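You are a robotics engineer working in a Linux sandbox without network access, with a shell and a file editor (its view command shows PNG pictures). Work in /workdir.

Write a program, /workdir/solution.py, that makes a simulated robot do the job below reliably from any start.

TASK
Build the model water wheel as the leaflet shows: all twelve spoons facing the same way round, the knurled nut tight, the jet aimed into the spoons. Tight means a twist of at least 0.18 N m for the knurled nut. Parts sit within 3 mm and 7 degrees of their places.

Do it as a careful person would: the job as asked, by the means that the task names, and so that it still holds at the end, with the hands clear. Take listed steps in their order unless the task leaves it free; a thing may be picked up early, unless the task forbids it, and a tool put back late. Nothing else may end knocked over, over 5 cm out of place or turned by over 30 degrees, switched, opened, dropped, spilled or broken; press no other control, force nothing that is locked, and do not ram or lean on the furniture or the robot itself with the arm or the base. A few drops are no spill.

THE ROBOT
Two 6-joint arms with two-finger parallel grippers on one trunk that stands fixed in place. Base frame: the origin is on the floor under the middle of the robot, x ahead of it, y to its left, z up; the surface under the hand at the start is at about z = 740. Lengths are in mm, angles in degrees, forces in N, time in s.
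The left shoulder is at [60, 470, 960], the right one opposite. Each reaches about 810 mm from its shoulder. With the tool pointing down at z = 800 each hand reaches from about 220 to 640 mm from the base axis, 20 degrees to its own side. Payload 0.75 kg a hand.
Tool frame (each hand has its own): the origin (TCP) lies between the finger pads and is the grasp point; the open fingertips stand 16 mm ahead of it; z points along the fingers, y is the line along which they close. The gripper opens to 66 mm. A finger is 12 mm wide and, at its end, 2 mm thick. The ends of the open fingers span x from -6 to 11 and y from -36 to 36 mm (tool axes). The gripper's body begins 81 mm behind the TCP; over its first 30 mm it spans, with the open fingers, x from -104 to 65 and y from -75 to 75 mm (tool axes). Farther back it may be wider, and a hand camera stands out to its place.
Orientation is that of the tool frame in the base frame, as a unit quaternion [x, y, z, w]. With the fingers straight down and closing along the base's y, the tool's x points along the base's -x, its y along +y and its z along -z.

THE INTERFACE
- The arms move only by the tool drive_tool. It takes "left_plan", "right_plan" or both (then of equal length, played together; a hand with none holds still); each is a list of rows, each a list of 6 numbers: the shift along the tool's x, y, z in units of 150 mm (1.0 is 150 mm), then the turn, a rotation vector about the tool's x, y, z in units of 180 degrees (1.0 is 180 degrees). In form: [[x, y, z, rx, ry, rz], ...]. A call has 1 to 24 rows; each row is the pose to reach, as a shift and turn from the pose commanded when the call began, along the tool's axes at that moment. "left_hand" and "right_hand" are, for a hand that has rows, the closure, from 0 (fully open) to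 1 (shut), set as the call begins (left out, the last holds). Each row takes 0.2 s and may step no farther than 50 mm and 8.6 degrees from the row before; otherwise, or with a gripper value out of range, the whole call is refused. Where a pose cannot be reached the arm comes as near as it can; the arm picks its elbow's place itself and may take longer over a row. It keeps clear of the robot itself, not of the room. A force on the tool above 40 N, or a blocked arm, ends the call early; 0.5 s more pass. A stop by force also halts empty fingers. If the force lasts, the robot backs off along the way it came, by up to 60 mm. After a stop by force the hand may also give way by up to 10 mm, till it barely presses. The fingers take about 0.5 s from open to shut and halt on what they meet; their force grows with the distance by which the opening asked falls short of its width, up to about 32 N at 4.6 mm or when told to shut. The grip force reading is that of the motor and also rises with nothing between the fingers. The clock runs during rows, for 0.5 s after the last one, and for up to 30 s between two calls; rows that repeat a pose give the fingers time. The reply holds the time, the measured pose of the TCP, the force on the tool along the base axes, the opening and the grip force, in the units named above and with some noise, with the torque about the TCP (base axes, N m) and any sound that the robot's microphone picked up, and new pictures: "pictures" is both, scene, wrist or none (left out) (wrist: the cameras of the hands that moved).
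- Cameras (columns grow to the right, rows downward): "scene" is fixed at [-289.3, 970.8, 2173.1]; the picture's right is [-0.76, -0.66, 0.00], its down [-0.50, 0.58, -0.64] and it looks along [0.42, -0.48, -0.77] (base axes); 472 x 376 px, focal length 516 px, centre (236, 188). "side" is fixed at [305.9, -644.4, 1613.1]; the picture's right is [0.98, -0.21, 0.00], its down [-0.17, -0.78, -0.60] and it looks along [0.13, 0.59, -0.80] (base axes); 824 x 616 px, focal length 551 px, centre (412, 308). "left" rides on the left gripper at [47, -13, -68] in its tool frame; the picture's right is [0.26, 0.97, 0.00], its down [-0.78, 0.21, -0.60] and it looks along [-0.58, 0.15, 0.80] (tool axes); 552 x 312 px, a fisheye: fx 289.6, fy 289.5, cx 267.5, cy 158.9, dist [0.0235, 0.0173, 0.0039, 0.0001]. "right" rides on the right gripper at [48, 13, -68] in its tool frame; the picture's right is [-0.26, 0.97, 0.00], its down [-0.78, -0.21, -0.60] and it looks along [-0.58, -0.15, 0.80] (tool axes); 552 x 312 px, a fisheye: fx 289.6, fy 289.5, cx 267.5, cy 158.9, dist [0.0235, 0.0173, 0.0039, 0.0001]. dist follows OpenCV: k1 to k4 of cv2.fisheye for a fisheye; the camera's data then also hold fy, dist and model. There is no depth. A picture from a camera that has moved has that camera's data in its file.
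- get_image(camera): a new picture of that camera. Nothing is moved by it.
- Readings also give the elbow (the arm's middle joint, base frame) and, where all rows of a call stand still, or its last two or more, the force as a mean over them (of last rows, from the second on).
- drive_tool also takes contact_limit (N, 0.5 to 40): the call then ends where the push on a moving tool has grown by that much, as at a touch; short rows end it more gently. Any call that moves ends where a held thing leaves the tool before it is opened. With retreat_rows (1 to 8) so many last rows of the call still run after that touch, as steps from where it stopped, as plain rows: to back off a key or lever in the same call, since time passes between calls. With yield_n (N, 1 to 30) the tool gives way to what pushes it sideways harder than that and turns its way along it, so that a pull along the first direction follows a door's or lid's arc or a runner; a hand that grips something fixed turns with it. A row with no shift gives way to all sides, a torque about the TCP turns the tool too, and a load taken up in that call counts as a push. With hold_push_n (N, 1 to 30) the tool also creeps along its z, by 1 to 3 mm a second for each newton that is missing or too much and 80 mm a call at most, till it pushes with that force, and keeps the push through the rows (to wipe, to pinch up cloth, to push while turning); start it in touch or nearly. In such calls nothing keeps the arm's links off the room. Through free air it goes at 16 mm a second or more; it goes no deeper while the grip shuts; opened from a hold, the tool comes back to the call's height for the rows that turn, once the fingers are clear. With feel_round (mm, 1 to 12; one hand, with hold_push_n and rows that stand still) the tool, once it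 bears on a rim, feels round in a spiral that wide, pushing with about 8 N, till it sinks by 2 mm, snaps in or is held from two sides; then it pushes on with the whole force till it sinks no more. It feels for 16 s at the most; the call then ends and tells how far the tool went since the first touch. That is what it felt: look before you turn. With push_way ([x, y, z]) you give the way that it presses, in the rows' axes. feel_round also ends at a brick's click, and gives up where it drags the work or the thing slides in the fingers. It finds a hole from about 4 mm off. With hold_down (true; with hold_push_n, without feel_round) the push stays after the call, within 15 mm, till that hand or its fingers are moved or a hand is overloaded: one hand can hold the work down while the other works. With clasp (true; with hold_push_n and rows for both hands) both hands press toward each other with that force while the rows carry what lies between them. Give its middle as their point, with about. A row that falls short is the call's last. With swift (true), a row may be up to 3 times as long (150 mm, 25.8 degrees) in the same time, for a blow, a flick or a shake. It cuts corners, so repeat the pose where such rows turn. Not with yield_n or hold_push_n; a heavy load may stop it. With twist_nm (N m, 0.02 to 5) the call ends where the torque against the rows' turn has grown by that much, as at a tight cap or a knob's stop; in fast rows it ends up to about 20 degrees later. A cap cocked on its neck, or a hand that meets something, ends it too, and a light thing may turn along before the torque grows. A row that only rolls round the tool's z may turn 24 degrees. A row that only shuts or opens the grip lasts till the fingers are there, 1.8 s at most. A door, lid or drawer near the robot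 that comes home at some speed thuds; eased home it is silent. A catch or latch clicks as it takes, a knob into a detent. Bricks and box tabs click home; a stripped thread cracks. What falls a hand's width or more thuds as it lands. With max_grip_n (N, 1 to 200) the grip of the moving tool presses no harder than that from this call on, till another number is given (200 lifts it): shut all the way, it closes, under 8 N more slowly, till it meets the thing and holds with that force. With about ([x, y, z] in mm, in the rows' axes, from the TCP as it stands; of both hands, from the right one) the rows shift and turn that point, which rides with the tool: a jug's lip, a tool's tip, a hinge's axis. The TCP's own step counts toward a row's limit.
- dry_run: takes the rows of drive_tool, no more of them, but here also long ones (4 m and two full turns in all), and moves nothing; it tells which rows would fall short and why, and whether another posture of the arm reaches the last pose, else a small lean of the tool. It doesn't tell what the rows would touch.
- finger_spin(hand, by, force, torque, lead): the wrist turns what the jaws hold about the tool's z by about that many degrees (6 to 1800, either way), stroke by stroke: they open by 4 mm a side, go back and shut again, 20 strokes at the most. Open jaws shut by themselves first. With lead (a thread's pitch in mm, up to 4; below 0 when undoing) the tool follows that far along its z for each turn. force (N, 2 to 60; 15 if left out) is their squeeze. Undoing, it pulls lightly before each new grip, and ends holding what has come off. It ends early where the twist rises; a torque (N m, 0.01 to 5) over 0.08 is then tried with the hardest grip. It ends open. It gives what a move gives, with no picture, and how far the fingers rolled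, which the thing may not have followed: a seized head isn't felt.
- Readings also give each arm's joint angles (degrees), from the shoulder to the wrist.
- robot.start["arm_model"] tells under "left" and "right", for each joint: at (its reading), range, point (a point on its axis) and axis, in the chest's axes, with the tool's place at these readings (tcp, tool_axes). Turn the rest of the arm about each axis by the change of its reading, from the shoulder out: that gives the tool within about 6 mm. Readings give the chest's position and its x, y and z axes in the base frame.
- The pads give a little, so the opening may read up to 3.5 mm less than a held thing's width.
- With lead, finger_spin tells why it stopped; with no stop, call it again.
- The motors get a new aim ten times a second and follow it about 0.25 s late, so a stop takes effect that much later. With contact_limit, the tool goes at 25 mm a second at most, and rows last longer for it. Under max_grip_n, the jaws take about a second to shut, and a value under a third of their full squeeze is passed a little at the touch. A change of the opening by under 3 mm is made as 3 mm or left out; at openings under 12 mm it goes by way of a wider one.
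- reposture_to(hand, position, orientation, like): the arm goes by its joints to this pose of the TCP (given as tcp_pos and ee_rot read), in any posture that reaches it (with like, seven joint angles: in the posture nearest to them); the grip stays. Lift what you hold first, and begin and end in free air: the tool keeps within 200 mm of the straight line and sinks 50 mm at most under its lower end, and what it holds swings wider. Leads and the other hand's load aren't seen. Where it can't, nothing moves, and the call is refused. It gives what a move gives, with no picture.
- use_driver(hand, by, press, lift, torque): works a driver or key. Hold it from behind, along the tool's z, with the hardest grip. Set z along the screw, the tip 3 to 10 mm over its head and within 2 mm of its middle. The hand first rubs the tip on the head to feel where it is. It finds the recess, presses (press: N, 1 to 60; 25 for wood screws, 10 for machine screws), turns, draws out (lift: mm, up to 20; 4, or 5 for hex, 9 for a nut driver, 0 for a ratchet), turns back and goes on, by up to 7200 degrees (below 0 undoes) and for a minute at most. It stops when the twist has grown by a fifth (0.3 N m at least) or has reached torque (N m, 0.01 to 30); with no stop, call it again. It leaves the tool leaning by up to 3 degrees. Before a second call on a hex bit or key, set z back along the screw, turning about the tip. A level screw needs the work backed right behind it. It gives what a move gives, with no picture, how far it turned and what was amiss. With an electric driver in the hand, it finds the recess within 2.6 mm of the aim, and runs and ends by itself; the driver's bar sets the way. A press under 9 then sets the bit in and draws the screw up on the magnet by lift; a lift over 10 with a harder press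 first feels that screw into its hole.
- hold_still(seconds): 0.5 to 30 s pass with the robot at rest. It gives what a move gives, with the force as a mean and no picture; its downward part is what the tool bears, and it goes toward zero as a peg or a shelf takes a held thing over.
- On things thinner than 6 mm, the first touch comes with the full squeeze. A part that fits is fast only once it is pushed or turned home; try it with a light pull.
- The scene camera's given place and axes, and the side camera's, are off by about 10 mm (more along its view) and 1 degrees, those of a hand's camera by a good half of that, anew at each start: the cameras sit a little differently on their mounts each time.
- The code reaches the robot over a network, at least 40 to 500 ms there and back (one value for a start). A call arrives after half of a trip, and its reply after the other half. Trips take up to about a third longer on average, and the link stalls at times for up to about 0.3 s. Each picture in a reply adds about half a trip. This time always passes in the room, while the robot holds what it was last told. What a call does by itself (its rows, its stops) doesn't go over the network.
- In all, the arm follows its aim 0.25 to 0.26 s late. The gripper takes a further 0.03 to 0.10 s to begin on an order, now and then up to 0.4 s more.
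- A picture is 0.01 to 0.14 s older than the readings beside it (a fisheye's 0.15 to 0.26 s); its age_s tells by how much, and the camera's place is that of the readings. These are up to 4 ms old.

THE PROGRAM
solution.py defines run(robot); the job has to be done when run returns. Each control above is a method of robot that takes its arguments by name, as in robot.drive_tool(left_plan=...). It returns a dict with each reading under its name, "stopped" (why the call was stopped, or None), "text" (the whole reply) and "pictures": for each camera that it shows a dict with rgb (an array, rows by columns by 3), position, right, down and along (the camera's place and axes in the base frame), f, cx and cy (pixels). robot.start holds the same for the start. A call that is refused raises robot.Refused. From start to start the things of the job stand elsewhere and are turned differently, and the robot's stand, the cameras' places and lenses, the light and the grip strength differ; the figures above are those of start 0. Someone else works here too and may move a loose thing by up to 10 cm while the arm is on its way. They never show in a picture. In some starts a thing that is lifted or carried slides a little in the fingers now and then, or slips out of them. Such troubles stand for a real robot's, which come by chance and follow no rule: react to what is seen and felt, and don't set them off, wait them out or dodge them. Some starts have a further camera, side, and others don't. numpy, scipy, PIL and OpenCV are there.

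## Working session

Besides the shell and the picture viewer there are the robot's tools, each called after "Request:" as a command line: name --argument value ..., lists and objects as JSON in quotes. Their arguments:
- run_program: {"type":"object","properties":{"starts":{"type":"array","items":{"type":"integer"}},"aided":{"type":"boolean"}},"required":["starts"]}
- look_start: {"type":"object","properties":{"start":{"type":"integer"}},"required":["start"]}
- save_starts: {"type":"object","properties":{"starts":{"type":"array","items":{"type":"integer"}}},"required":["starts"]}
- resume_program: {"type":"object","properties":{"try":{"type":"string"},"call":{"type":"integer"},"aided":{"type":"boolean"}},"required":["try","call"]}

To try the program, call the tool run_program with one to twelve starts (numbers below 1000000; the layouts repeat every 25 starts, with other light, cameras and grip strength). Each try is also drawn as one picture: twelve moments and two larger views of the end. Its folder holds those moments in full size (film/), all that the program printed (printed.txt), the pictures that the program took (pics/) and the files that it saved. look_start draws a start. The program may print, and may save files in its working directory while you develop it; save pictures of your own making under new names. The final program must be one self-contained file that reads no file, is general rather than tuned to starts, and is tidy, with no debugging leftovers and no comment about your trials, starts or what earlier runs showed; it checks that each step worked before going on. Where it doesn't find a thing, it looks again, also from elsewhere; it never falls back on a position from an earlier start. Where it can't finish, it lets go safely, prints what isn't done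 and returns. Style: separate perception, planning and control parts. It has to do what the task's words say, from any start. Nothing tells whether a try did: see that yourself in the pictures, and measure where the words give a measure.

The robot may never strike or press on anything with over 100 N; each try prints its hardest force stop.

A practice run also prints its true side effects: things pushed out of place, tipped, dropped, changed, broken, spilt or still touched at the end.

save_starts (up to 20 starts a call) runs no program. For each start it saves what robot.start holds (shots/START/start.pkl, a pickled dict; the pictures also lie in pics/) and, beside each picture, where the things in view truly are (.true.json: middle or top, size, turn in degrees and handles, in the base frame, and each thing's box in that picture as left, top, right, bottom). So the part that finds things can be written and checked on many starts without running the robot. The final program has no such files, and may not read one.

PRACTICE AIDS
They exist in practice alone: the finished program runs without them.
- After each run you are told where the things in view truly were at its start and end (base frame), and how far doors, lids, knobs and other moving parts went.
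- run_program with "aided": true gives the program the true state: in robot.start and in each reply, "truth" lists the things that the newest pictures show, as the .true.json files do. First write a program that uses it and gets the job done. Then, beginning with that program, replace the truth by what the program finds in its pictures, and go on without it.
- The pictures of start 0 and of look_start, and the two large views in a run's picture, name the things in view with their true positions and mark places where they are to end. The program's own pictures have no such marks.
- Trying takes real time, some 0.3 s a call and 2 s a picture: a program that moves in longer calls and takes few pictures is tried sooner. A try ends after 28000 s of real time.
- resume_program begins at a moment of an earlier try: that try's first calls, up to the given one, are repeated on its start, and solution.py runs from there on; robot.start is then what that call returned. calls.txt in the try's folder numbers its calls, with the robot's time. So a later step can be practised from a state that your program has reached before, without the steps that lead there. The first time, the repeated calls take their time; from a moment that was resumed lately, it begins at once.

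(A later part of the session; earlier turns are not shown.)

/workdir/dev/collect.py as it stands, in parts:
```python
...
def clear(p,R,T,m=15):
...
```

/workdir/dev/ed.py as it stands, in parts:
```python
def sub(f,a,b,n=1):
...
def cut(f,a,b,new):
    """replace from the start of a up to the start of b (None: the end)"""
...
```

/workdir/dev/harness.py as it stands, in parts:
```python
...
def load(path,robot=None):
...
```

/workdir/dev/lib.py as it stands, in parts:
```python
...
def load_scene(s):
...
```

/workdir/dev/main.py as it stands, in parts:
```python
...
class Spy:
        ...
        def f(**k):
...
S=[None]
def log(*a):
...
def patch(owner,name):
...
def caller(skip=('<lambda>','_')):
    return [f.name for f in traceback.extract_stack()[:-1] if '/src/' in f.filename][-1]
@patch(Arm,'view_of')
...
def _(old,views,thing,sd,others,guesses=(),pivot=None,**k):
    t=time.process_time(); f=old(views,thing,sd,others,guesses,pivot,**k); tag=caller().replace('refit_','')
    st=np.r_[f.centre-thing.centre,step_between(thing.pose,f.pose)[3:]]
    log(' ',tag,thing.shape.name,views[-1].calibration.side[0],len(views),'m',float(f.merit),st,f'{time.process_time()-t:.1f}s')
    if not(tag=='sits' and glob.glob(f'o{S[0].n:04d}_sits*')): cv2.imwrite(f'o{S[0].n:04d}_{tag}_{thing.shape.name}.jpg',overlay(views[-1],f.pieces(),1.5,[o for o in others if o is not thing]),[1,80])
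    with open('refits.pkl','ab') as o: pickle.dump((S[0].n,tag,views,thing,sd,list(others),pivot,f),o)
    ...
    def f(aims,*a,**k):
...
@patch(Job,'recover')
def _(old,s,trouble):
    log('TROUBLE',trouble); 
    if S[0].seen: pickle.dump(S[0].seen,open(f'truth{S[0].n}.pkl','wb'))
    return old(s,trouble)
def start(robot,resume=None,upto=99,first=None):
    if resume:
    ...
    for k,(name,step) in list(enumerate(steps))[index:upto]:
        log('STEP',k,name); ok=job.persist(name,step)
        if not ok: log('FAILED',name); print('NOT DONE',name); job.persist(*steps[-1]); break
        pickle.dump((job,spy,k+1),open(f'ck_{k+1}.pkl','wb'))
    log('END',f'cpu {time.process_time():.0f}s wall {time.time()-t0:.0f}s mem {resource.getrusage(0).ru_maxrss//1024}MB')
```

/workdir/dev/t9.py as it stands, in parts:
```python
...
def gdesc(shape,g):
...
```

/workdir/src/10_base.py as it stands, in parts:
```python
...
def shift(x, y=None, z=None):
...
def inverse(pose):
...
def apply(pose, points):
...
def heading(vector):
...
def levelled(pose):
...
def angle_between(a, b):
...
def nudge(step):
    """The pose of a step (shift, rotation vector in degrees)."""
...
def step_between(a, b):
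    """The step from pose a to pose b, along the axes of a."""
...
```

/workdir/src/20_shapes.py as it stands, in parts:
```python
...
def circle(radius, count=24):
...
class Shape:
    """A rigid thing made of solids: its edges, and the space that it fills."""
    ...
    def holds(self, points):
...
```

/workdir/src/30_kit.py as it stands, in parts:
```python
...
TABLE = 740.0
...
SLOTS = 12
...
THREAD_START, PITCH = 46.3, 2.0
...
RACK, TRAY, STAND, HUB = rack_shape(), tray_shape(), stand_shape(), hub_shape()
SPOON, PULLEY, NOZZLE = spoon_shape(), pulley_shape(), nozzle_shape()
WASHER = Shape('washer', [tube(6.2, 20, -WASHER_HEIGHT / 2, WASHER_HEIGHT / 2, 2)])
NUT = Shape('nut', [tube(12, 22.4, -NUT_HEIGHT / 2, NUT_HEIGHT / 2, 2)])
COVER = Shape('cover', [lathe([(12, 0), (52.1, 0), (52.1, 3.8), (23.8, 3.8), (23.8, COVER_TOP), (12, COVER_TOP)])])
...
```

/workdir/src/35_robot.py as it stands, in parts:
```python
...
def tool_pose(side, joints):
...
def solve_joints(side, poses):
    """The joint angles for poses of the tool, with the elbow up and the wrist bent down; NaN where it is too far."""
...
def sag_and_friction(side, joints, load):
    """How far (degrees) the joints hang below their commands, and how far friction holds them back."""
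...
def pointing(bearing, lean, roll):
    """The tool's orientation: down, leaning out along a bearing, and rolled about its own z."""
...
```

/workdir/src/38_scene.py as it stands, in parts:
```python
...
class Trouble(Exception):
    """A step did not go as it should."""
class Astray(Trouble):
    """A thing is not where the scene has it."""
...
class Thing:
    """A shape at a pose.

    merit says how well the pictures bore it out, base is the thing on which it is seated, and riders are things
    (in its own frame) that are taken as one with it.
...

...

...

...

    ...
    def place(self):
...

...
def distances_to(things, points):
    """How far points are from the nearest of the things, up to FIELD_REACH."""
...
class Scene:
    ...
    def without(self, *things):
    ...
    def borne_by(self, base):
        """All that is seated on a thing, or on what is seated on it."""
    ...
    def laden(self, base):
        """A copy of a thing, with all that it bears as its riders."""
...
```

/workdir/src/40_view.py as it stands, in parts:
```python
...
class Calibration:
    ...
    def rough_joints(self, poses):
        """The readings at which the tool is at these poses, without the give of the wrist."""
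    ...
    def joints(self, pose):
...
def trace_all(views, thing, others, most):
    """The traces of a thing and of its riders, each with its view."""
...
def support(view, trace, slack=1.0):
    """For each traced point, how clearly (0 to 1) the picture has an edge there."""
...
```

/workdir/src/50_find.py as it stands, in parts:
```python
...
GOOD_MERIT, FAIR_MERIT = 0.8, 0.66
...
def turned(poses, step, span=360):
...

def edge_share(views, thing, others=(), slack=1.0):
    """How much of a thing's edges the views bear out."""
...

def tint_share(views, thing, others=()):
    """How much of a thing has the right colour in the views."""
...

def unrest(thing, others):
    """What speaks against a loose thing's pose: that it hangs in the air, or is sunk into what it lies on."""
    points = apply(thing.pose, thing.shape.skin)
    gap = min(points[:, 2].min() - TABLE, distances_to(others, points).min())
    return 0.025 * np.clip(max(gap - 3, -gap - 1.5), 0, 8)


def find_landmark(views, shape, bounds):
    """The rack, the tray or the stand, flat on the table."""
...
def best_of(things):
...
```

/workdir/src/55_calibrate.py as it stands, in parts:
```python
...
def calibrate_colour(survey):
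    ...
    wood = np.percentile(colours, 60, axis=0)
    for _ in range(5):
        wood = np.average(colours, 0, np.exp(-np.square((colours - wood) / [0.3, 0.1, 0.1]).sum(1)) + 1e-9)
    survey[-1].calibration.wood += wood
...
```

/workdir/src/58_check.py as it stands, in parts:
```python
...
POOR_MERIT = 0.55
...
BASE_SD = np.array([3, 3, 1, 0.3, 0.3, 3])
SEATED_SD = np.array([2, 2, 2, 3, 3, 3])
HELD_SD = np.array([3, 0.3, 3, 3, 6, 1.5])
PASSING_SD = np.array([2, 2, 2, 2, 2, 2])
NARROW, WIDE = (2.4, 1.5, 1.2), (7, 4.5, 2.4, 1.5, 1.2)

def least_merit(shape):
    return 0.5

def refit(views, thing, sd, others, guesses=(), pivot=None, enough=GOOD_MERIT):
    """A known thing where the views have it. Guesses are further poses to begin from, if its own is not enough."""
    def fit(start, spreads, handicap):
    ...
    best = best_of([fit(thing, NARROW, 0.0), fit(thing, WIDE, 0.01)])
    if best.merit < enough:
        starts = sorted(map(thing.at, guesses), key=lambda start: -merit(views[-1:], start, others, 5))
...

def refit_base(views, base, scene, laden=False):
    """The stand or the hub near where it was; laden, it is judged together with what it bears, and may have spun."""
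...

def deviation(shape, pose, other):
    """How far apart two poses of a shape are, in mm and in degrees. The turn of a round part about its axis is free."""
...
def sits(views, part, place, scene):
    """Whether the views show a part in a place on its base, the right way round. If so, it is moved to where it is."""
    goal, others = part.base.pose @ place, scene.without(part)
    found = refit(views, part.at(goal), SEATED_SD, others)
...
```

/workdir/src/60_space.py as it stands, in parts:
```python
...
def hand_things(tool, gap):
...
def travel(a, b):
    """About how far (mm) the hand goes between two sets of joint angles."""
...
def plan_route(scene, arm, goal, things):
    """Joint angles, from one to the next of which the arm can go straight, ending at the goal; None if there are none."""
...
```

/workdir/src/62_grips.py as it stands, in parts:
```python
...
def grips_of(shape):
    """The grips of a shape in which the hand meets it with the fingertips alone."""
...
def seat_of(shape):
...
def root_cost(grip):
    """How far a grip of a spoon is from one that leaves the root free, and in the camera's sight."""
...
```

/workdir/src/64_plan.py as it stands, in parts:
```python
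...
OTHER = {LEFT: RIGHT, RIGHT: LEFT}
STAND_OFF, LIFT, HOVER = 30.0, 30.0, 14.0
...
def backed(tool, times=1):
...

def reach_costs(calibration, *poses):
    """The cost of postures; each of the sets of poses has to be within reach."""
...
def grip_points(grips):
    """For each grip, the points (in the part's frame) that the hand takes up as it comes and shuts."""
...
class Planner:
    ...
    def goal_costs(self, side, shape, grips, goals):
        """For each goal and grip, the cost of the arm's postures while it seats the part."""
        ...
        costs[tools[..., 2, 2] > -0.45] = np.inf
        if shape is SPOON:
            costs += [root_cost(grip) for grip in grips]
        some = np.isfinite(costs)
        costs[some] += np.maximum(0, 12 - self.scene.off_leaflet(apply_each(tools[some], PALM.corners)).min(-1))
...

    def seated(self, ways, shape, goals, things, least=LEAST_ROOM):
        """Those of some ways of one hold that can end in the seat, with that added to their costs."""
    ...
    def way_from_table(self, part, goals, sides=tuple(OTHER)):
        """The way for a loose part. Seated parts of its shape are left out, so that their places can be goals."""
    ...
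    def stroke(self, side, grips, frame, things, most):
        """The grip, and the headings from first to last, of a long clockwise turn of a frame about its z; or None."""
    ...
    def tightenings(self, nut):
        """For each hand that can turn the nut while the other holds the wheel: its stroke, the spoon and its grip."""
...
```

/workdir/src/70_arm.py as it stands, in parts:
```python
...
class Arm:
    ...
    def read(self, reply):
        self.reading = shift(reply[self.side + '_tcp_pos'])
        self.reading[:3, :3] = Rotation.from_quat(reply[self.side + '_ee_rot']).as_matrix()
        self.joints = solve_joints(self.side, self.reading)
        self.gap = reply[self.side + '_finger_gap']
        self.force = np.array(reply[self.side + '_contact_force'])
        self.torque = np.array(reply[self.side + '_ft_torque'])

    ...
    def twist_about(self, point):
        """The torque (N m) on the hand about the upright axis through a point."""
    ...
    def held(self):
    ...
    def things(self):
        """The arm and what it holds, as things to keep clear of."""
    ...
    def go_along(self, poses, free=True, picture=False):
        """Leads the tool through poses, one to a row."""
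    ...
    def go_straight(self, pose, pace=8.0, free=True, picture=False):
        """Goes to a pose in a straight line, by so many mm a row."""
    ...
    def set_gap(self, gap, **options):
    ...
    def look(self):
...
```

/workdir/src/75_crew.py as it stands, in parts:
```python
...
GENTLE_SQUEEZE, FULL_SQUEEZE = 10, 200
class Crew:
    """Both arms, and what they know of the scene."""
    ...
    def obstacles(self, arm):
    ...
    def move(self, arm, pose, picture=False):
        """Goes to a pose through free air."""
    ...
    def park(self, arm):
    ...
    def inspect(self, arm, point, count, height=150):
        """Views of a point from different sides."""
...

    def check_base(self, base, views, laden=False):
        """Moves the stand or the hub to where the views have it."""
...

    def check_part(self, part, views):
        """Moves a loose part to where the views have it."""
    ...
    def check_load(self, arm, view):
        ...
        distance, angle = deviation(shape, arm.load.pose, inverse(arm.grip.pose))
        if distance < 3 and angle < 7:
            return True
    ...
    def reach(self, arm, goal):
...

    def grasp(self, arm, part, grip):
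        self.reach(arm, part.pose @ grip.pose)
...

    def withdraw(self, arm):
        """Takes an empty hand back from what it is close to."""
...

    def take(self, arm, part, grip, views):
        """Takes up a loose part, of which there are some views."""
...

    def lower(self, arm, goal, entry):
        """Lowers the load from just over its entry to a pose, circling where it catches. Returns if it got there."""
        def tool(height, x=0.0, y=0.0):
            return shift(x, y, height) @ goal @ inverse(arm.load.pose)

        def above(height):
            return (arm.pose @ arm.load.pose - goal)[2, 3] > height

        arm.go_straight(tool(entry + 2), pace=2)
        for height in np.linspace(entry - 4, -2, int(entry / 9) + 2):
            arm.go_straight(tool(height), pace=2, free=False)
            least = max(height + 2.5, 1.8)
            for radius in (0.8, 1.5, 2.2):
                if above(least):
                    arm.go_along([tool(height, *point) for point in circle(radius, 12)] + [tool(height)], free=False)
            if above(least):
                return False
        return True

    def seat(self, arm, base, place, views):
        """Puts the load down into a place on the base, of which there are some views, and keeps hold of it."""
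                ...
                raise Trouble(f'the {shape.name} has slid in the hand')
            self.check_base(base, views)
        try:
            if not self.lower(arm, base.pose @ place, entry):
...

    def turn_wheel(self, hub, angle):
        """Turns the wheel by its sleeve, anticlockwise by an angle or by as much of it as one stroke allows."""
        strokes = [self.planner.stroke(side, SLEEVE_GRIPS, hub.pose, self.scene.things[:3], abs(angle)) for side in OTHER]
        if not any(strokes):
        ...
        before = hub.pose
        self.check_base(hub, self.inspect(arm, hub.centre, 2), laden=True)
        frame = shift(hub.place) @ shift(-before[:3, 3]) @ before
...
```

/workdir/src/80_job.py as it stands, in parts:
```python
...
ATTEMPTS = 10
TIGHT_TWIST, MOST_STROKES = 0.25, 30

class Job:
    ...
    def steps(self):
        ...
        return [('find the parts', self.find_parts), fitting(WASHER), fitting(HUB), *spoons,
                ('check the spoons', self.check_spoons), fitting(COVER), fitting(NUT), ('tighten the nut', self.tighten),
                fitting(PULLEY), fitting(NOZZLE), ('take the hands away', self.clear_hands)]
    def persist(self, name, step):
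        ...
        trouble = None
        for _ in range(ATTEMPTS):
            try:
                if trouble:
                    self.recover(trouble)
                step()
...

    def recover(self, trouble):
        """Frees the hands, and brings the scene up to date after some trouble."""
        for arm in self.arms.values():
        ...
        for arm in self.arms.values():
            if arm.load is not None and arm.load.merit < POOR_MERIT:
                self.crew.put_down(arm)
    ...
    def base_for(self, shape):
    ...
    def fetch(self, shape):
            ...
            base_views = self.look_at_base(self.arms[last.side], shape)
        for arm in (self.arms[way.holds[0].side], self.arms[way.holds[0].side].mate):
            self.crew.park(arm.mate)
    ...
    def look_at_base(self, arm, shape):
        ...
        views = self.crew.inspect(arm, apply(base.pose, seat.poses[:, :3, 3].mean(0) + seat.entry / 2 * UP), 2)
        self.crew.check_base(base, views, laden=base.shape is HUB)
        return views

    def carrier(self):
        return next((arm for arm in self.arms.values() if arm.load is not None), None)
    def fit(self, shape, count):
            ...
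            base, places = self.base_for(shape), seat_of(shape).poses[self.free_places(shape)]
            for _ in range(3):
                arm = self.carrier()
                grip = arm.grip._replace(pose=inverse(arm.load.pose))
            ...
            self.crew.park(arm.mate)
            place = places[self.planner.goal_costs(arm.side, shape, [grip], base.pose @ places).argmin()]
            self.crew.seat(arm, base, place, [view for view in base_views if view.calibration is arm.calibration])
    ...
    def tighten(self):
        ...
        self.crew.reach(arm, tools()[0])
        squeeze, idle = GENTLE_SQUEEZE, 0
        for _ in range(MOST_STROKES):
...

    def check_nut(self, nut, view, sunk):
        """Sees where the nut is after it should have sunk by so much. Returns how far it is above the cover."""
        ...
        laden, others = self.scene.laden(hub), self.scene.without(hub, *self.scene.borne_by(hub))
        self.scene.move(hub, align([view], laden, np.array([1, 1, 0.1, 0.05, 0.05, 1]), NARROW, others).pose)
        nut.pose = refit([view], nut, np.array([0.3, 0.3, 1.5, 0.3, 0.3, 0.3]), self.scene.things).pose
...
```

```bash
cd /workdir/dev; export OMP_NUM_THREADS=1 OPENBLAS_NUM_THREADS=1; python3 - <<'E'
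from ed import *
# kit
sub('src/30_kit.py','''WASHER = Shape(''','''BOWL, SQUARE = Shape('bowl', SPOON.solids[-1:], SPOON.cell), Shape('square', HUB.solids[-1:])
WASHER = Shape(''')
# find
cut('src/50_find.py','def edge_share(','def tint_share','''def edge_support(views, thing, others, slack):
    return np.concatenate([[0.0]] + [support(view, trace, slack) for view, trace in trace_all(views, thing, others, 300)])


def edge_share(views, thing, others=(), slack=1.0):
    """How much of a thing's edges the views bear out."""
    values = edge_support(views, thing, others, slack)
    return values.sum() / (len(values) + 10)


''')
cut('src/50_find.py','def unrest(','def find_landmark','''def unrest(thing, others):
    """What speaks against a loose thing's pose: it hangs in the air, is sunk in, or is a spoon on its bowl's rim."""
    points = apply(thing.pose, thing.shape.skin)
    gap = min(points[:, 2].min() - TABLE, distances_to(others, points).min())
    return 0.025 * np.clip(max(gap - 3, -gap - 1.5), 0, 8) + 0.04 * (thing.shape is SPOON and thing.pose[2, 1] > 0.8)


''')
# check
sub('src/58_check.py','''PASSING_SD = np.array([2, 2, 2, 2, 2, 2])''','''OFFERED_SD = np.array([3, 3, 3, 4, 4, 4])
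AXLE_SD = np.array([1, 1, 0.3, 0.1, 0.1, 1])''')
cut('src/58_check.py','def least_merit','def refit(','''# The turn by which a part faces the wrong way, and the piece of it that tells.
TELLTALES = {SPOON: (rx(180), BOWL), NOZZLE: (rz(180), NOZZLE)}


''')
sub('src/58_check.py',"1.2)\n\n\n# The turn","1.2)\n\n# The turn")
sub('src/58_check.py','def refit(views, thing, sd, others, guesses=(), pivot=None, enough=GOOD_MERIT):','def refit(views, thing, sd, others, guesses=(), pivot=None):')
sub('src/58_check.py','best.merit < enough','best.merit < GOOD_MERIT')
cut('src/58_check.py','def refit_base(','def deviation','''def refit_either_way(views, part, sd, others):
    """A known part where the views have it, and whether they have it facing the other way."""
    found = refit(views, part, sd, others)
    if part.shape not in TELLTALES:
        return found, False
    turn, telltale = TELLTALES[part.shape]
    other = refit(views, part.at(part.pose @ turn), sd, others)
    scores = [fit.merit + edge_share(views, Thing(telltale, fit.pose), others) for fit in (found, other)]
    return (other, True) if scores[1] > scores[0] + 0.05 else (found, False)


def refit_base(views, base, scene, laden):
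    """The stand or the hub near where it was, or None. Laden, the hub is judged with what it bears, and may have spun."""
    start = (scene.laden(base) if laden else base).at(levelled(base.pose))
    others = scene.without(base, *(scene.borne_by(base) if laden else ()))
    found = refit(views, start, BASE_SD, others, [start.pose @ rz(yaw) for yaw in range(-45, 46, 5) if laden])
    last = edge_support(views[-1:], found, others, 1.5)
    return found if edge_share(views, found, others, 1.5) > 0.4 and (len(last) < 40 or last.mean() > 0.35) else None


def refit_square(views, hub, scene):
    """The pose of the hub's square end. The slots leave three ways open in which it may be turned."""
    poses = [hub.pose @ rz(360 / SLOTS * k) for k in range(3)]
    return best_of([refit(views, Thing(SQUARE, pose), AXLE_SD, scene.without(hub)) for pose in poses]).pose


def refit_held(view, shape, grip, others):
    """A part in the hand that took a view, by a grip from which it may have slid; a spoon may have rolled over."""
    pinch, pose = view.tool @ shift(PINCH - 2 * UP), view.tool @ inverse(grip.pose)
    rolls = (0, 90, 270) if shape is SPOON and abs(view.gap + 1 - grip.width) > 3 else (0,)
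    slid = [pinch @ shift(x, 0, z) @ ry(angle) @ inverse(pinch) @ pose @ rx(roll)
            for x, z, angle, roll in itertools.product((-6, 0, 6), (-4, 0, 4), range(-60, 61, 12), rolls)]
    bare = copy.copy(view)
    bare.blinds = []
    return refit([bare], Thing(shape, pose), HELD_SD, others, slid, pinch)


''')
cut('src/58_check.py','    goal, others = part.base.pose',None,'''    goal = part.base.pose @ place
    found, reversed_ = refit_either_way(views, part.at(goal), SEATED_SD, scene.without(part))
    distance, angle = deviation(part.shape, found.pose, goal)
    if reversed_ or found.merit < POOR_MERIT or distance > 3.5 or angle > 7:
        return False
    part.pose = found.pose
    return True
''')
# plan
sub('src/64_plan.py','''        if shape is SPOON:
            costs += [root_cost(grip) for grip in grips]
''','''        camera_low = np.maximum(-tools[..., 2, 0], 0)
        costs += [root_cost(grip) for grip in grips] if shape is SPOON else 8 * camera_low
''')
sub('src/64_plan.py','''    def seated(self, ways''','''    def nearest_goal(self, side, joints, shape, grip, goals):
        """The number of the goal that suits a grip, and the arm's present joints, best."""
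        lengths = travel(joints, self.calibrations[side].rough_joints(goals @ grip.pose))
        return np.argmin(self.goal_costs(side, shape, [grip], goals)[:, 0] + np.nan_to_num(lengths) * shape.mass / 25)

    def seated(self, ways''')
# crew
cut('src/75_crew.py','    def check_base(','    def check_part','''    def check_base(self, base, views, laden=True):
        """Moves the stand or the hub to where the views have it."""
        found = refit_base(views, base, self.scene, laden and base.shape is HUB)
        if found is None:
            raise Astray(base, f'the {base.shape.name} is not where it was')
        self.scene.move(base, found.pose)

''')
sub('src/75_crew.py','distance < 3 and angle < 7','distance < 4.5 and angle < 9')
cut('src/75_crew.py','    def grasp(','    def withdraw','''    def grasp(self, arm, part, hold):
        self.reach(arm, arrival(part, hold))
        self.shut(arm, hold.grip)
        arm.load, arm.grip = Thing(part.shape, inverse(hold.grip.pose)), hold.grip

    def release(self, arm, gap, picture=False):
        arm.load = arm.grip = None
        arm.set_gap(gap, max_grip_n=FULL_SQUEEZE)
        return arm.go_straight(backed(arm.pose), pace=5, picture=picture)

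''')
cut('src/75_crew.py','    def take(','    def lower(','''    def take(self, arm, part, hold, views):
        """Takes up a loose part, of which there are some views."""
        arm.set_gap(hold.grip.gap)
        self.check_part(part, views + [self.move(arm, backed(arrival(part, hold)), picture=True)])
        if np.linalg.norm(step_between(arm.pose, backed(arrival(part, hold))) / [1, 1, 1, 2, 2, 2]) > 8:
            raise Trouble(f'the {part.shape.name} lies otherwise than it seemed')
        self.grasp(arm, part, hold)
        self.scene.things.remove(part)
        self.check_load(arm, arm.go_straight(shift(0, 0, LIFT) @ arm.pose, pace=5, picture=True))

    def pass_over(self, giver, hold):
        """Hands the load to the other arm, and gets out of its way; unless that sees it facing the other way."""
        taker, shape = giver.mate, giver.load.shape
        taker.set_gap(min(hold.grip.gap + 16, FULL_GAP))
        if not self.check_load(giver, self.move(giver, hold.meeting @ inverse(giver.load.pose), picture=True)):
            raise Trouble(f'the {shape.name} has slid in the hand')
        part = giver.held()[0]
        views = [self.move(taker, backed(arrival(part, hold), 2), picture=True)]
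        views[0].blinds = hand_things(giver.pose, giver.gap)
        part, reversed_ = refit_either_way(views, part, OFFERED_SD, ())
        if reversed_ and part.merit > FAIR_MERIT:
            giver.load.pose = giver.load.pose @ TELLTALES[shape][0]
            giver.grip = giver.grip._replace(pose=inverse(giver.load.pose))
            return
        taker.set_gap(hold.grip.gap)
        views.append(taker.go_straight(backed(arrival(part, hold)), picture=True))
        views[1].blinds = views[0].blinds
        part = refit(views, part, SEATED_SD, ())
        if part.merit < FAIR_MERIT:
            raise Trouble(f'the {taker.side} hand cannot make out the {shape.name}')
        self.grasp(taker, part, hold)
        self.release(giver, giver.grip.gap)
        self.park(giver)
        self.check_load(taker, taker.look())

''')
cut('src/75_crew.py','    def lower(','    def seat(','''    def lower(self, arm, goal, entry):
        """Lowers the load from just over its entry to a pose, wriggling where it catches. Returns if it got there."""
        def tool(height, x=0.0, y=0.0):
            return shift(x, y, height) @ goal @ rz(4 * x * y / max(np.hypot(x, y), 0.1)) @ inverse(arm.load.pose)

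        def above(height):
            return (arm.pose @ arm.load.pose - goal)[2, 3] > height

        arm.go_straight(tool(entry + 2), pace=2)
        for height in np.linspace(entry - 4, -2, int(entry / 9) + 2):
            arm.go_straight(tool(height), pace=2, free=False)
            least = max(height + 2.5, 1.8)
            for radius in (0.8, 1.5, 2.2):
                if above(least):
                    arm.go_along([tool(height, *point) for point in circle(radius, 12)] + [tool(height)], free=False)
            if above(least):
                return False
        return True

''')
sub('src/75_crew.py','            self.check_base(base, views)\n','            self.check_base(base, views, laden=shape is not SPOON)\n')
sub('src/75_crew.py','''self.scene.things[:3], abs(angle)) for side in OTHER]''','''things, abs(angle)) for side in OTHER]''')
sub('src/75_crew.py','''        strokes = [self.planner.stroke(''','''        things = self.scene.without(hub)
        strokes = [self.planner.stroke(''')
sub('src/75_crew.py',', 2), laden=True)',', 2))')
sub('src/64_plan.py','''def reach_costs(''','''def arrival(part, hold):
    """The pose of the tool at which the fingers shut on a part."""
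    return part.pose @ hold.grip.pose @ hold.askew


def reach_costs(''')
# job
sub('src/80_job.py','TIGHT_TWIST, MOST_STROKES = 0.25, 30','TIGHT_TWIST, MOST_TURNS = 0.25, 7')
sub('src/80_job.py','''        for _ in range(ATTEMPTS):
            try:
                if trouble:
                    self.recover(trouble)''','''        for attempt in range(ATTEMPTS):
            try:
                if trouble:
                    self.recover(trouble, afresh=attempt % 3 == 0)''')
sub('src/80_job.py','''    def recover(self, trouble):
        """Frees the hands, and brings the scene up to date after some trouble."""''','''    def recover(self, trouble, afresh):
        """Frees the hands, and brings the scene up to date after some trouble. Afresh, a load is put down."""''')
sub('src/80_job.py','arm.load is not None and arm.load.merit < POOR_MERIT','arm.load is not None and (afresh or arm.load.merit < POOR_MERIT)')
cut('src/80_job.py','        for arm in (self.arms[way.holds[0].side], ','    def carrier','''        arm, goals = self.arms[way.holds[0].side], base.pose @ poses[self.free_places(shape)]
        for _ in OTHER:
            self.crew.park(arm.mate)
            views = self.crew.inspect(arm, part.centre, 2)
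            self.crew.check_part(part, views)
            way = self.planner.way_from_table(part, goals, [arm.side])
            if way:
                self.crew.take(arm, part, way.holds[0], views)
                return base_views
            arm = arm.mate
            if not self.planner.way_from_table(part, goals, [arm.side]):
                break
        raise Trouble(f'the hands cannot get at the {shape.name}')

    def look_at_base(self, arm, shape):
        """Brings the place of a shape's seat up to date. Returns the views that were taken."""
        base, seat = self.base_for(shape), seat_of(shape)
        self.crew.park(arm.mate)
        views = self.crew.inspect(arm, apply(base.pose, seat.poses[:, :3, 3].mean(0) + seat.entry / 2 * UP), 2)
        self.crew.check_base(base, views)
        if shape is PULLEY:
            base.pose = refit_square(views, base, self.scene)
        return views

''')
sub('src/80_job.py','''            for _ in range(3):
                arm = self.carrier()''','''            for _ in range(5):
                arm = self.carrier()''')
sub('src/80_job.py','self.planner.goal_costs(arm.side, shape, [grip], base.pose @ places).argmin()','self.planner.nearest_goal(arm.side, arm.joints, shape, grip, base.pose @ places)')
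sub('src/80_job.py',', laden=base.shape is HUB)',')')
sub('src/80_job.py',', laden=True)',')',0)
cut('src/80_job.py','        squeeze, idle = GENTLE_SQUEEZE, 0','    def check_nut','''        twists, idle, sweep = [], 0, np.ptp(stroke.headings)
        for _ in range(MOST_TURNS * 360 // sweep):
            self.crew.shut(arm, stroke.grip, GENTLE_SQUEEZE + 3 * max(idle // 180 - 1, 0))
            tight = self.turn_nut(arm, tools(), nut.place, twists)
            arm.set_gap(stroke.grip.gap)
            if tight:
                gap = self.check_nut(nut, arm.go_straight(backed(arm.pose), pace=5, picture=True), 0)
                break
            gap = self.check_nut(nut, arm.go_along(tools()[::-1], picture=True), PITCH * sweep / 360)
            idle += sweep * (gap < 0.8)
        self.crew.release(arm.mate, grip.gap)
        if not tight or gap > 2:
            raise Trouble('the nut is not tight on the cover')

    def turn_nut(self, arm, tools, centre, twists):
        """Makes one stroke, a little at a time, and notes the twists. It ends when the nut has felt tight twice."""
        for first in range(1, len(tools), 4):
            arm.go_along([shift(-0.7 * UP) @ tool for tool in tools[first:first + 4]], free=False)
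            both = arm.twist_about(centre), -arm.mate.twist_about(centre)
            twists.append(min(np.mean(both), min(both) + 0.06))
            if len(twists) > 1 and min(twists[-2:]) > TIGHT_TWIST:
                return True
        return False

''')
sub('src/80_job.py','np.array([1, 1, 0.1, 0.05, 0.05, 1]), NARROW','AXLE_SD, NARROW')
# dev runner
sub('dev/main.py','''def _(old,s,trouble):
    log('TROUBLE',trouble); ''','''def _(old,s,trouble,**k):
    log('TROUBLE',trouble); ''')
sub('dev/main.py','return old(s,trouble)','return old(s,trouble,**k)')
sub('dev/main.py',"tag=caller().replace('refit_','')","tag=caller().replace('refit_','').replace('<listcomp>','list')")
sub('dev/main.py',"if '/src/' in f.filename][-1]","if '/src/' in f.filename and f.name not in ('refit_either_way','<genexpr>','<listcomp>')][-1]")
sub('dev/main.py',"if not(tag=='sits' and glob.glob(f'o{S[0].n:04d}_sits*')):","if not glob.glob(f'o{S[0].n:04d}_{tag}_{thing.shape.name}*'):")
sub('dev/main.py',"""        if not ok: log('FAILED',name); print('NOT DONE',name); job.persist(*steps[-1]); break""","""        if not ok:
            log('FAILED',name); print('NOT DONE',name); job.persist(*steps[-1])
            if k<3: break""")
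sub('dev/main.py',"""        log('STEP',k,name); ok=job.persist(name,step)""","""        if 2<k<16 and (skip or k-2>spoons): continue
        log('STEP',k,name,f'{time.time()-t0:.0f}s')
        try: ok=job.persist(name,step)
        except Exception: log(traceback.format_exc()); print(traceback.format_exc()[-600:]); ok=False
        skip|=not ok""")
sub('dev/main.py',"def start(robot,resume=None,upto=99,first=None):","def start(robot,resume=None,upto=99,spoons=13):\n    skip=False")
E
cat > dry.py <<'E'
"""dry run of the whole Job with an ideal robot and no perception"""
import os; os.chdir('/tmp')
from main import *
import main
OUT=[]; main.log=lambda *a:OUT.append(' '.join(str(np.round(x,1) if isinstance(x,(np.ndarray,float)) else x) for x in a))
class Fake:
    class Refused(Exception): pass
    def __init__(s,C):
        s.cmd={k:shift(330,-300*INWARD[k],1000)@pointing(0,0,0) for k in OTHER}; s.gap={k:66. for k in OTHER}; s.width=dict(s.gap); s.n=s.rows=s.pics=0; s.job=None; s.hits=[]
        s.start=s.reply(); s.start['pictures']={k:(lambda c:dict(position=c[:3,3],right=c[:3,0],down=c[:3,1],along=c[:3,2]))(s.meas(k)@C[k].mount) for k in OTHER}
    def meas(s,k):
        j=solve_joints(k,s.cmd[k]); m=s.job.arms[k].load.shape.mass if s.job and s.job.arms[k].load else 0; return tool_pose(k,j+sag_and_friction(k,j,m)[0])
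    def reply(s):
        s.n+=1; r={'stopped':None,'text':''}
        for k in OTHER:
            p=s.meas(k); r.update({k+'_tcp_pos':p[:3,3],k+'_ee_rot':Rotation.from_matrix(p[:3,:3]).as_quat(),k+'_finger_gap':s.gap[k],k+'_contact_force':[0,0,0],k+'_ft_torque':[0,0,0]})
        return r
    def drive_tool(s,**a):
        for k in OTHER:
            if k+'_plan' in a:
                rows=[s.cmd[k]@nudge(np.array(r)*ROW_UNITS) for r in a[k+'_plan']]; assert len(rows)<=24; s.rows+=len(rows)
                J=solve_joints(k,np.array(rows)); lo=np.array([-175,-104,2,-175,3,-175]); hi=np.array([175,70,178,175,126,175])
                if not np.all((J>lo)&(J<hi)): main.log('!RANGE',k,J.min(0),J.max(0))
                s.cmd[k]=rows[-1]; s.gap[k]=66*(1-a[k+'_hand']) if a[k+'_hand']<1 else s.width[k]
        s.pics+=a.get('pictures')=='wrist'
        return s.reply()
    def reposture_to(s,hand,position,like,orientation):
        s.cmd[hand]=shift(position); s.cmd[hand][:3,:3]=Rotation.from_quat(orientation).as_matrix(); return s.reply()
    def hold_still(s,seconds): return s.reply()
    def get_image(s,camera): return s.reply()
class V:
    def __init__(s,arm): s.calibration=arm.calibration; s.tool=arm.pose
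Arm.view_of=lambda s,r:V(s)
Crew.check_base=Crew.check_part=lambda *a,**k:None
Crew.check_load=lambda *a:True
lib.sits=lambda *a:True; lib.refit=lambda v,t,*a:t; lib.refit_either_way=lambda v,t,*a:(t,False); lib.refit_square=lambda v,h,s:h.pose
@patch(Crew,'shut')
def _(old,s,arm,grip,*a): arm.robot.width[arm.side]=grip.width; return old(s,arm,grip,*a)
def check_nut(s,nut,view,sunk):
    h=max(apply(inverse(nut.base.pose),nut.place)[2]-sunk,43.85); nut.pose=nut.base.pose@shift(0,0,h); F.tight=h<43.9; return h-43.85
Job.check_nut=check_nut
Arm.twist_about=lambda s,p:F.tight*(0.3 if s.gap>20 else -0.3)
@patch(Crew,'move')
def _(old,s,arm,pose,*a,**k):
    if arm.load is not None and arm.load.shape.mass>0.1 or arm.load is not None and arm.load.shape is COVER:
        r=plan_route(s.scene,arm,arm.calibration.joints(pose),s.obstacles(arm)) or []; P=[arm.joints]+r
        t=max([angle_between((arm.calibration.tool(j)@arm.load.pose)[:3,2],UP) for a_,b_ in zip(P,P[1:]) for j in np.linspace(a_,b_,20)],default=0)
        if t>20: main.log('!TILT',arm.load.shape.name,round(t))
    return old(s,arm,pose,*a,**k)
for st in map(int,sys.argv[1:]):
    _,C,sc,P=load_scene(st); F=Fake(C); F.tight=False; job=Job(F); F.job=job; OUT.clear(); t=time.time()
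    for k in C: job.arms[k].calibration.errors=C[k].errors
    job.scene.__dict__.update(sc.__dict__); job.search=lambda *a:False; done=[]; lib.ATTEMPTS=3; lib.print=lambda *a:main.log('!',*a)
    for name,step in job.steps()[1:]:
        main.log('STEP',name,F.n)
        if name=='check the spoons' and len(job.scene.seated(SPOON))<12: continue
        if not job.persist(name,step): main.log('!FAILED',name)
    open(f'/workdir/v/dry{st}.txt','w').write('\n'.join(OUT))
    print(st,f'{time.time()-t:.0f}s calls {F.n} rows {F.rows} pics {F.pics} turns',sum('turn_wheel' in l for l in OUT),'; '.join(dict.fromkeys(l for l in OUT if l[0]=='!'))[:400],flush=True)
E
(python3 dry.py 0 1 2 3 4 5 > /tmp/a.txt 2>&1 &  python3 dry.py 6 7 8 9 11 12 > /tmp/b.txt 2>&1; wait); cat /tmp/a.txt /tmp/b.txt
```

```text
0 41s calls 755 rows 6947 pics 207 turns 2 !TILT cover 43
Traceback (most recent call last):
  File "/workdir/dev/dry.py", line 57, in <module>
    if not job.persist(name,step): main.log('!FAILED',name)
           ~~~~~~~~~~~^^^^^^^^^^^
  File "/workdir/src/80_job.py", line 32, in persist
    self.recover(trouble, afresh=attempt % 3 == 0)
    ~~~~~~~~~~~~^^^^^^^^^^^^^^^^^^^^^^^^^^^^^^^^^^
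  File "/workdir/dev/main.py", line 29, in <lambda>
    old=getattr(owner,name); setattr(owner,name,lambda *a,**k:f(old,*a,**k))
                                                              ~^^^^^^^^^^^^
  File "/workdir/dev/main.py", line 83, in _
    if S[0].seen: pickle.dump(S[0].seen,open(f'truth{S[0].n}.pkl','wb'))
       ^^^^^^^^^
AttributeError: 'NoneType' object has no attribute 'seen'
6 34s calls 691 rows 6539 pics 197 turns 4 !TILT cover 28
7 42s calls 708 rows 6801 pics 200 turns 4 
8 41s calls 706 rows 6890 pics 194 turns 5 
9 21s calls 669 rows 6278 pics 188 turns 2 
Traceback (most recent call last):
  File "/workdir/dev/dry.py", line 57, in <module>
    if not job.persist(name,step): main.log('!FAILED',name)
           ~~~~~~~~~~~^^^^^^^^^^^
  File "/workdir/src/80_job.py", line 32, in persist
    self.recover(trouble, afresh=attempt % 3 == 0)
    ~~~~~~~~~~~~^^^^^^^^^^^^^^^^^^^^^^^^^^^^^^^^^^
  File "/workdir/dev/main.py", line 29, in <lambda>
    old=getattr(owner,name); setattr(owner,name,lambda *a,**k:f(old,*a,**k))
                                                              ~^^^^^^^^^^^^
  File "/workdir/dev/main.py", line 83, in _
    if S[0].seen: pickle.dump(S[0].seen,open(f'truth{S[0].n}.pkl','wb'))
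       ^^^^^^^^^
AttributeError: 'NoneType' object has no attribute 'seen'
```

```bash
cd /workdir/dev; export OMP_NUM_THREADS=1 OPENBLAS_NUM_THREADS=1; sed -i 's/    if S\[0\].seen: pickle/    if S[0] and S[0].seen: pickle/' main.py; (python3 dry.py 1 2 3 4 5 10 11 12 13 14 > /tmp/a.txt 2>&1 &  python3 dry.py 15 16 17 18 19 20 21 22 23 24 > /tmp/b.txt 2>&1; wait); cat /tmp/a.txt /tmp/b.txt
```

```text
1 55s calls 817 rows 7680 pics 225 turns 6 ! fit spoon 12: the hands cannot get at the spoon; !TILT cover 42
2 19s calls 687 rows 6425 pics 199 turns 3 
3 37s calls 702 rows 6687 pics 196 turns 3 
4 44s calls 717 rows 6756 pics 202 turns 3 
5 40s calls 828 rows 6906 pics 236 turns 3 
10 28s calls 835 rows 8210 pics 305 turns 1 ! fit the nozzle: no nozzle is to be seen; !FAILED fit the nozzle
11 37s calls 550 rows 5314 pics 177 turns 3 !TILT cover 43; ! tighten the nut: the hands cannot both get at the wheel; !FAILED tighten the nut
12 31s calls 699 rows 6607 pics 195 turns 3 
13 31s calls 738 rows 6786 pics 209 turns 4 
14 29s calls 848 rows 7042 pics 240 turns 4 
15 61s calls 850 rows 7241 pics 238 turns 4 ! fit spoon 12: the spoon has to be taken anew
16 46s calls 743 rows 7035 pics 214 turns 3 ! fit the nozzle: the hands cannot get at the nozzle; !FAILED fit the nozzle
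17 26s calls 830 rows 7033 pics 233 turns 3 
18 33s calls 743 rows 6902 pics 213 turns 5 !TILT cover 42
19 50s calls 877 rows 7343 pics 242 turns 3 !TILT cover 21
20 41s calls 764 rows 7109 pics 208 turns 3 
21 30s calls 733 rows 6712 pics 205 turns 3 
22 31s calls 720 rows 6718 pics 205 turns 3 ! fit the nozzle: the hands cannot get at the nozzle; !FAILED fit the nozzle
23 22s calls 665 rows 6230 pics 188 turns 2 
24 21s calls 736 rows 7418 pics 278 turns 1 ! fit spoon 12: no spoon is to be seen; !FAILED fit spoon 12
```

```bash
cd /workdir/dev; export OMP_NUM_THREADS=1 OPENBLAS_NUM_THREADS=1; sed -i 's|np.nan_to_num(lengths) \* shape.mass / 25)|np.nan_to_num(lengths) / 250)|' ../src/64_plan.py; grep -A22 "STEP fit spoon 12" ../v/dry1.txt | grep -v "reach\|shut" | cut -c1-150; echo; grep -A30 "STEP fit spoon 12" ../v/dry15.txt | grep -v "reach\|shut"| cut -c1-150;  python3 - <<'E'
from lib import *
for s in range(25):
    V,C,sc,P=load_scene(s); st=sc.all(STAND)[0]; r,t=sc.all(RACK)[0],sc.all(TRAY)[0]
    out=[]
    for ph in (0,10,20):
        sc.things[3:]=[]; hub=Thing(HUB,st.pose@seat_of(HUB).poses[0]@rz(ph),st); sc.things.append(hub)
        sc.things+=[Thing(SPOON,hub.pose@p,hub) for p in seat_of(SPOON).poses]+[Thing(COVER,hub.pose@seat_of(COVER).poses[0],hub)]
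        nut=Thing(NUT,hub.pose@seat_of(NUT).poses[0],hub); sc.things.append(nut)
        out.append(' '.join(f'{x[0].side[0]}{np.ptp(x[0].headings)}/{x[0].cost:.0f}' for x in P.tightenings(nut)))
    print(s,st.place[:2].round(),round(heading(st.pose[:2,0])),'socket',apply(st.pose,[*SOCKET,0])[:2].round(),'d',[round(np.linalg.norm((st.place-SHOULDERS[k])[:2])) for k in OTHER],'leaf',(sc.leaflet[:2,3]-st.place[:2]).round(),out)
E
```

```text
STEP fit spoon 12 470
  way from_table NONE 0.0s
  way from_table 9.4 L:F-x31l-15cr~-30/-1.3 0.0s
  chose spoon [397.5 399.3 749.1]
  turn_wheel 150
  way from_table NONE 0.0s
  way from_table NONE 0.0s
  way from_table NONE 0.0s
  way from_table NONE 0.0s
! fit spoon 12: the hands cannot get at the spoon
TROUBLE the hands cannot get at the spoon
  way from_table NONE 0.0s
  way from_table 9.4 L:F-x31l-15cr~-30/-1.3 0.0s
  chose spoon [397.5 399.3 749.1]
  turn_wheel 60
  way from_table NONE 0.0s
  way from_table 9.9 L:F-x31l-15cr~-30/-1.3 0.0s

STEP fit spoon 12 411
  way from_table 21.2 L:F-x20l0cb > R:F+x4l0cb > L:F-x31l-30cr 6.8s
  chose spoon [511.  283.8 758.2]
  turn_wheel -30
  way from_table 21.4 L:F-x20l0cb > R:F+x4l0cb > L:F-x31l-30cr 6.7s
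  way from_hand NONE 6.8s
  put_down
! fit spoon 12: the spoon has to be taken anew
TROUBLE the spoon has to be taken anew
  way from_table 7.8 L:F-x33l-15cr 0.0s
  chose spoon [430. 460. 743.]
  way from_table 8.1 L:F-x33l-15cr 0.0s
  way from_hand 3.4 L:F-x33l-15cr 0.0s
  lower 0.0,-0.0,15.6 0.0,-0.0,9.6 0.0,-0.0,3.8 0.0,-0.0,-2.0
STEP check the spoons 469
STEP fit the cover 477
  way from_table 1.0 R:w48l15 0.0s
  chose cover [ 367.5 -281.1  758. ]
  way from_table 1.0 R:w48l15 0.0s
  way from_hand 0.6 R:w48l15 0.0s
  lower 0.0,-0.0,49.2 0.0,-0.0,43.2 0.0,0.0,35.6 0.0,0.0,28.1 0.0,0.0,20.6 0.0,0.0,13.0 0.0,0.0,5.5 0.0,0.0,-2.0
STEP fit the nut 500
  way from_table 1.6 R:w45l15 0.0s
0 [515.  11.] 0 socket [421. 115.] d [646, 662] leaf [185. -37.] ['l90/-2 r90/-2', 'r60/-1 l30/0', 'l90/-2']
1 [519. -23.] 180 socket [ 613. -127.] d [674, 641] leaf [177. -22.] ['r60/-1', 'r30/0', 'l60/-1 r30/0']
2 [462. -43.] 0 socket [368.  61.] d [651, 586] leaf [172. -43.] ['r90/-2', 'r60/-1 l30/0', 'l90/-2 r30/-0']
3 [493. -36.] -1 socket [403.  71.] d [666, 614] leaf [160.  38.] ['r90/-2 l90/-2', 'r30/-0', 'l60/-1 r30/0']
4 [ 380. -107.] 0 socket [287.  -2.] d [659, 484] leaf [213. -10.] ['r90/-3 l90/-2', 'r60/-2 l90/-2', 'r90/-3 l90/-2']
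5 [470. -43.] 0 socket [377.  62.] d [657, 593] leaf [169.  36.] ['r90/-2', 'r60/-1 l30/0', 'l90/-2 r30/-0']
6 [522.   4.] -8 socket [445. 120.] d [656, 662] leaf [174. -12.] ['l90/-2', 'r90/-2', 'r60/-1']
7 [473. -59.] 2 socket [376.  42.] d [671, 583] leaf [161. -37.] ['r60/-1', 'r90/-2', 'r90/-2 l90/-2']
8 [418. -87.] -6 socket [336.  26.] d [662, 524] leaf [170.  39.] ['r120/-3', 'r90/-2', 'r60/-2 l30/0']
9 [409. -52.] 7 socket [303.  40.] d [628, 544] leaf [198. -27.] ['r60/-1 l30/0', 'r120/-3 l30/-0', 'r120/-3 l90/-2']
10 [463. -96.] 0 socket [369.   8.] d [695, 550] leaf [180. -29.] ['r60/-1', 'r120/-3', 'r120/-3 l60/-1']
11 [527.   5.] 0 socket [434. 109.] d [659, 666] leaf [173.  40.] ['', 'r60/-1', 'l90/-2']
12 [420.   5.] 8 socket [313.  96.] d [588, 596] leaf [183.  17.] ['l120/-3 r60/-1', 'l60/-1 r30/-0', 'r120/-3 l90/-2']
13 [509.  13.] -5 socket [425. 125.] d [640, 660] leaf [192. -58.] ['l60/-1', 'r90/-2', 'l30/0 r30/0']
14 [462. -22.] 1 socket [368.  81.] d [636, 602] leaf [182. -33.] ['r90/-2 l90/-2', 'r30/-0 l30/0', 'l60/-1 r30/-0']
15 [473. -49.] -1 socket [382.  57.] d [664, 590] leaf [163. -17.] ['r90/-2 l90/-2', 'r90/-2', 'l60/-1 r30/-0']
16 [468. -80.] -89 socket [571.  14.] d [684, 564] leaf [183.  60.] ['r60/-1', 'r90/-2', 'r120/-3 l60/-1']
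17 [468.  12.] 0 socket [374. 116.] d [613, 631] leaf [186.  14.] ['l90/-2 r90/-2', 'r60/-1 l30/0', 'l90/-2 r30/0']
18 [511. -11.] 1 socket [416.  92.] d [660, 644] leaf [177.  65.] ['r90/-2', 'r90/-2', 'l90/-2']
19 [509. -37.] 9 socket [401.  52.] d [677, 624] leaf [189. -11.] ['r30/0', 'l60/-1 r30/0', 'r120/-3']
20 [459.  -3.] -3 socket [371. 106.] d [619, 614] leaf [177. -49.] ['r90/-2 l90/-2', 'r90/-2 l30/0', 'l30/-0 r30/0']
21 [492. -81.] 1 socket [397.  22.] d [700, 582] leaf [145.   8.] ['r60/-1', 'r90/-2', 'r90/-2 l60/-0']
22 [ 524. -114.] -90 socket [628. -21.] d [746, 584] leaf [168.  38.] ['r90/-2', 'r120/-3', 'r90/-2']
23 [410. -10.] 94 socket [ 312. -110.] d [594, 578] leaf [163. -17.] ['l120/-3 r120/-3', 'r60/-1 l60/-1', 'r120/-3 l90/-2']
24 [415.  18.] -6 socket [332. 132.] d [574, 604] leaf [191. -17.] ['l120/-3 r120/-3', 'l120/-3 r90/-2', 'l60/-1 r60/-1']
```

```bash
cd /workdir/dev; export OMP_NUM_THREADS=1 OPENBLAS_NUM_THREADS=1; python3 - <<'E'
from lib import *
from t9 import gdesc
S=seat_of(SPOON).poses; T=[Thing(HUB,np.eye(4))]; N=[Thing(SPOON,p) for p in S[1:]]
for g in grips_of(SPOON):
    if np.isfinite(root_cost(g)):
        pts=apply(S[0],grip_points([g])[0])+1.3*UP
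        print(gdesc(SPOON,g),f'z{apply(g.pose,PINCH)[2]:.1f} c{root_cost(g):.1f} hub {distances_to(T,pts).min():.1f} nb {distances_to(N,pts).min():.1f}',end=' | ') if g.pose[0,0]<0 else 0
E
```

```text
F-x21l-45cr z1.4 c1.6 hub 1.5 nb 15.0 | F-x21l-30cr z1.7 c1.9 hub 0.2 nb 14.1 | F-x19l-15cr z-2.4 c0.9 hub -1.8 nb 11.3 | F-x21l-15cr z1.9 c2.1 hub -0.7 nb 12.8 | F-x20l0cr z-2.5 c2.2 hub -2.0 nb 9.2 | F-x20l0cr z2.0 c3.7 hub -1.4 nb 10.7 | F-x21l15cr z-2.4 c4.7 hub -3.2 nb 6.5 | F-x19l15cr z1.9 c6.4 hub -2.0 nb 7.8 | F-x21l30cr z-2.2 c7.0 hub -3.4 nb 3.2 | F-x24l-45cr z-1.8 c0.1 hub 4.3 nb 15.0 | F-x27l-45cr z1.4 c1.2 hub 7.5 nb 15.0 | F-x25l-30cr z-2.2 c0.0 hub 4.0 nb 15.0 | F-x27l-30cr z1.7 c1.4 hub 6.2 nb 15.0 | F-x25l-15cr z-2.4 c0.0 hub 4.1 nb 14.1 | F-x27l-15cr z1.9 c1.5 hub 5.3 nb 15.0 | F-x26l0cr z-2.5 c1.5 hub 3.4 nb 12.3 | F-x26l0cr z2.0 c3.0 hub 4.0 nb 14.3 | F-x27l15cr z-2.4 c4.1 hub 1.1 nb 10.0 | F-x25l15cr z1.9 c5.6 hub 1.9 nb 12.0 | F-x27l30cr z-2.2 c6.5 hub -0.3 nb 6.6 | F-x25l30cr z1.7 c7.9 hub 0.1 nb 8.3 | F-x28l45cr z-1.8 c8.6 hub -2.7 nb -0.5 | F-x25l45cr z1.4 c9.8 hub -2.5 nb 2.6 | F-x30l-45cr z-1.8 c0.4 hub 5.2 nb 15.0 | F-x33l-45cr z1.4 c2.3 hub 8.4 nb 15.0 | F-x31l-30cr z-2.2 c0.5 hub 5.9 nb 15.0 | F-x33l-30cr z1.7 c2.4 hub 9.8 nb 15.0 | F-x31l-15cr z-2.4 c0.6 hub 6.8 nb 15.0 | F-x33l-15cr z1.9 c2.3 hub 11.2 nb 15.0 | F-x32l0cr z-2.5 c2.2 hub 8.0 nb 14.9 | F-x32l0cr z2.0 c3.7 hub 9.9 nb 15.0 | F-x33l15cr z-2.4 c5.0 hub 2.0 nb 12.5 | F-x31l15cr z1.9 c6.2 hub 4.0 nb 14.3 | F-x33l30cr z-2.2 c7.6 hub 0.4 nb 8.9 | F-x31l30cr z1.7 c8.4 hub 1.0 nb 10.8 | F-x34l45cr z-1.8 c9.8 hub -2.4 nb 3.4 | F-x31l45cr z1.4 c10.2 hub -2.3 nb 2.8 | F-x36l-30cr z-2.2 c1.9 hub 5.9 nb 15.0 | F-x38l-30cr z1.7 c4.3 hub 9.9 nb 15.0 | F-x36l-15cr z-2.4 c2.2 hub 6.8 nb 15.0 | F-x38l-15cr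 z1.9 c4.2 hub 11.3 nb 15.0 | F-x37l0cr z-2.5 c4.0 hub 8.0 nb 15.0 | F-x37l0cr z2.0 c5.5 hub 12.5 nb 15.0 | F-x38l15cr z-2.4 c6.9 hub -1.7 nb 14.4 | F-x36l15cr z1.9 c7.8 hub 2.1 nb 15.0 | F-x38l30cr z-2.2 c9.6 hub 4.3 nb 10.7 | F-x36l30cr z1.7 c9.9 hub 4.2 nb 12.4 | F-x39l45cr z-1.8 c11.9 hub -0.7 nb 4.1 | F-x36l45cr z1.4 c11.7 hub -1.9 nb 5.8 | 
```

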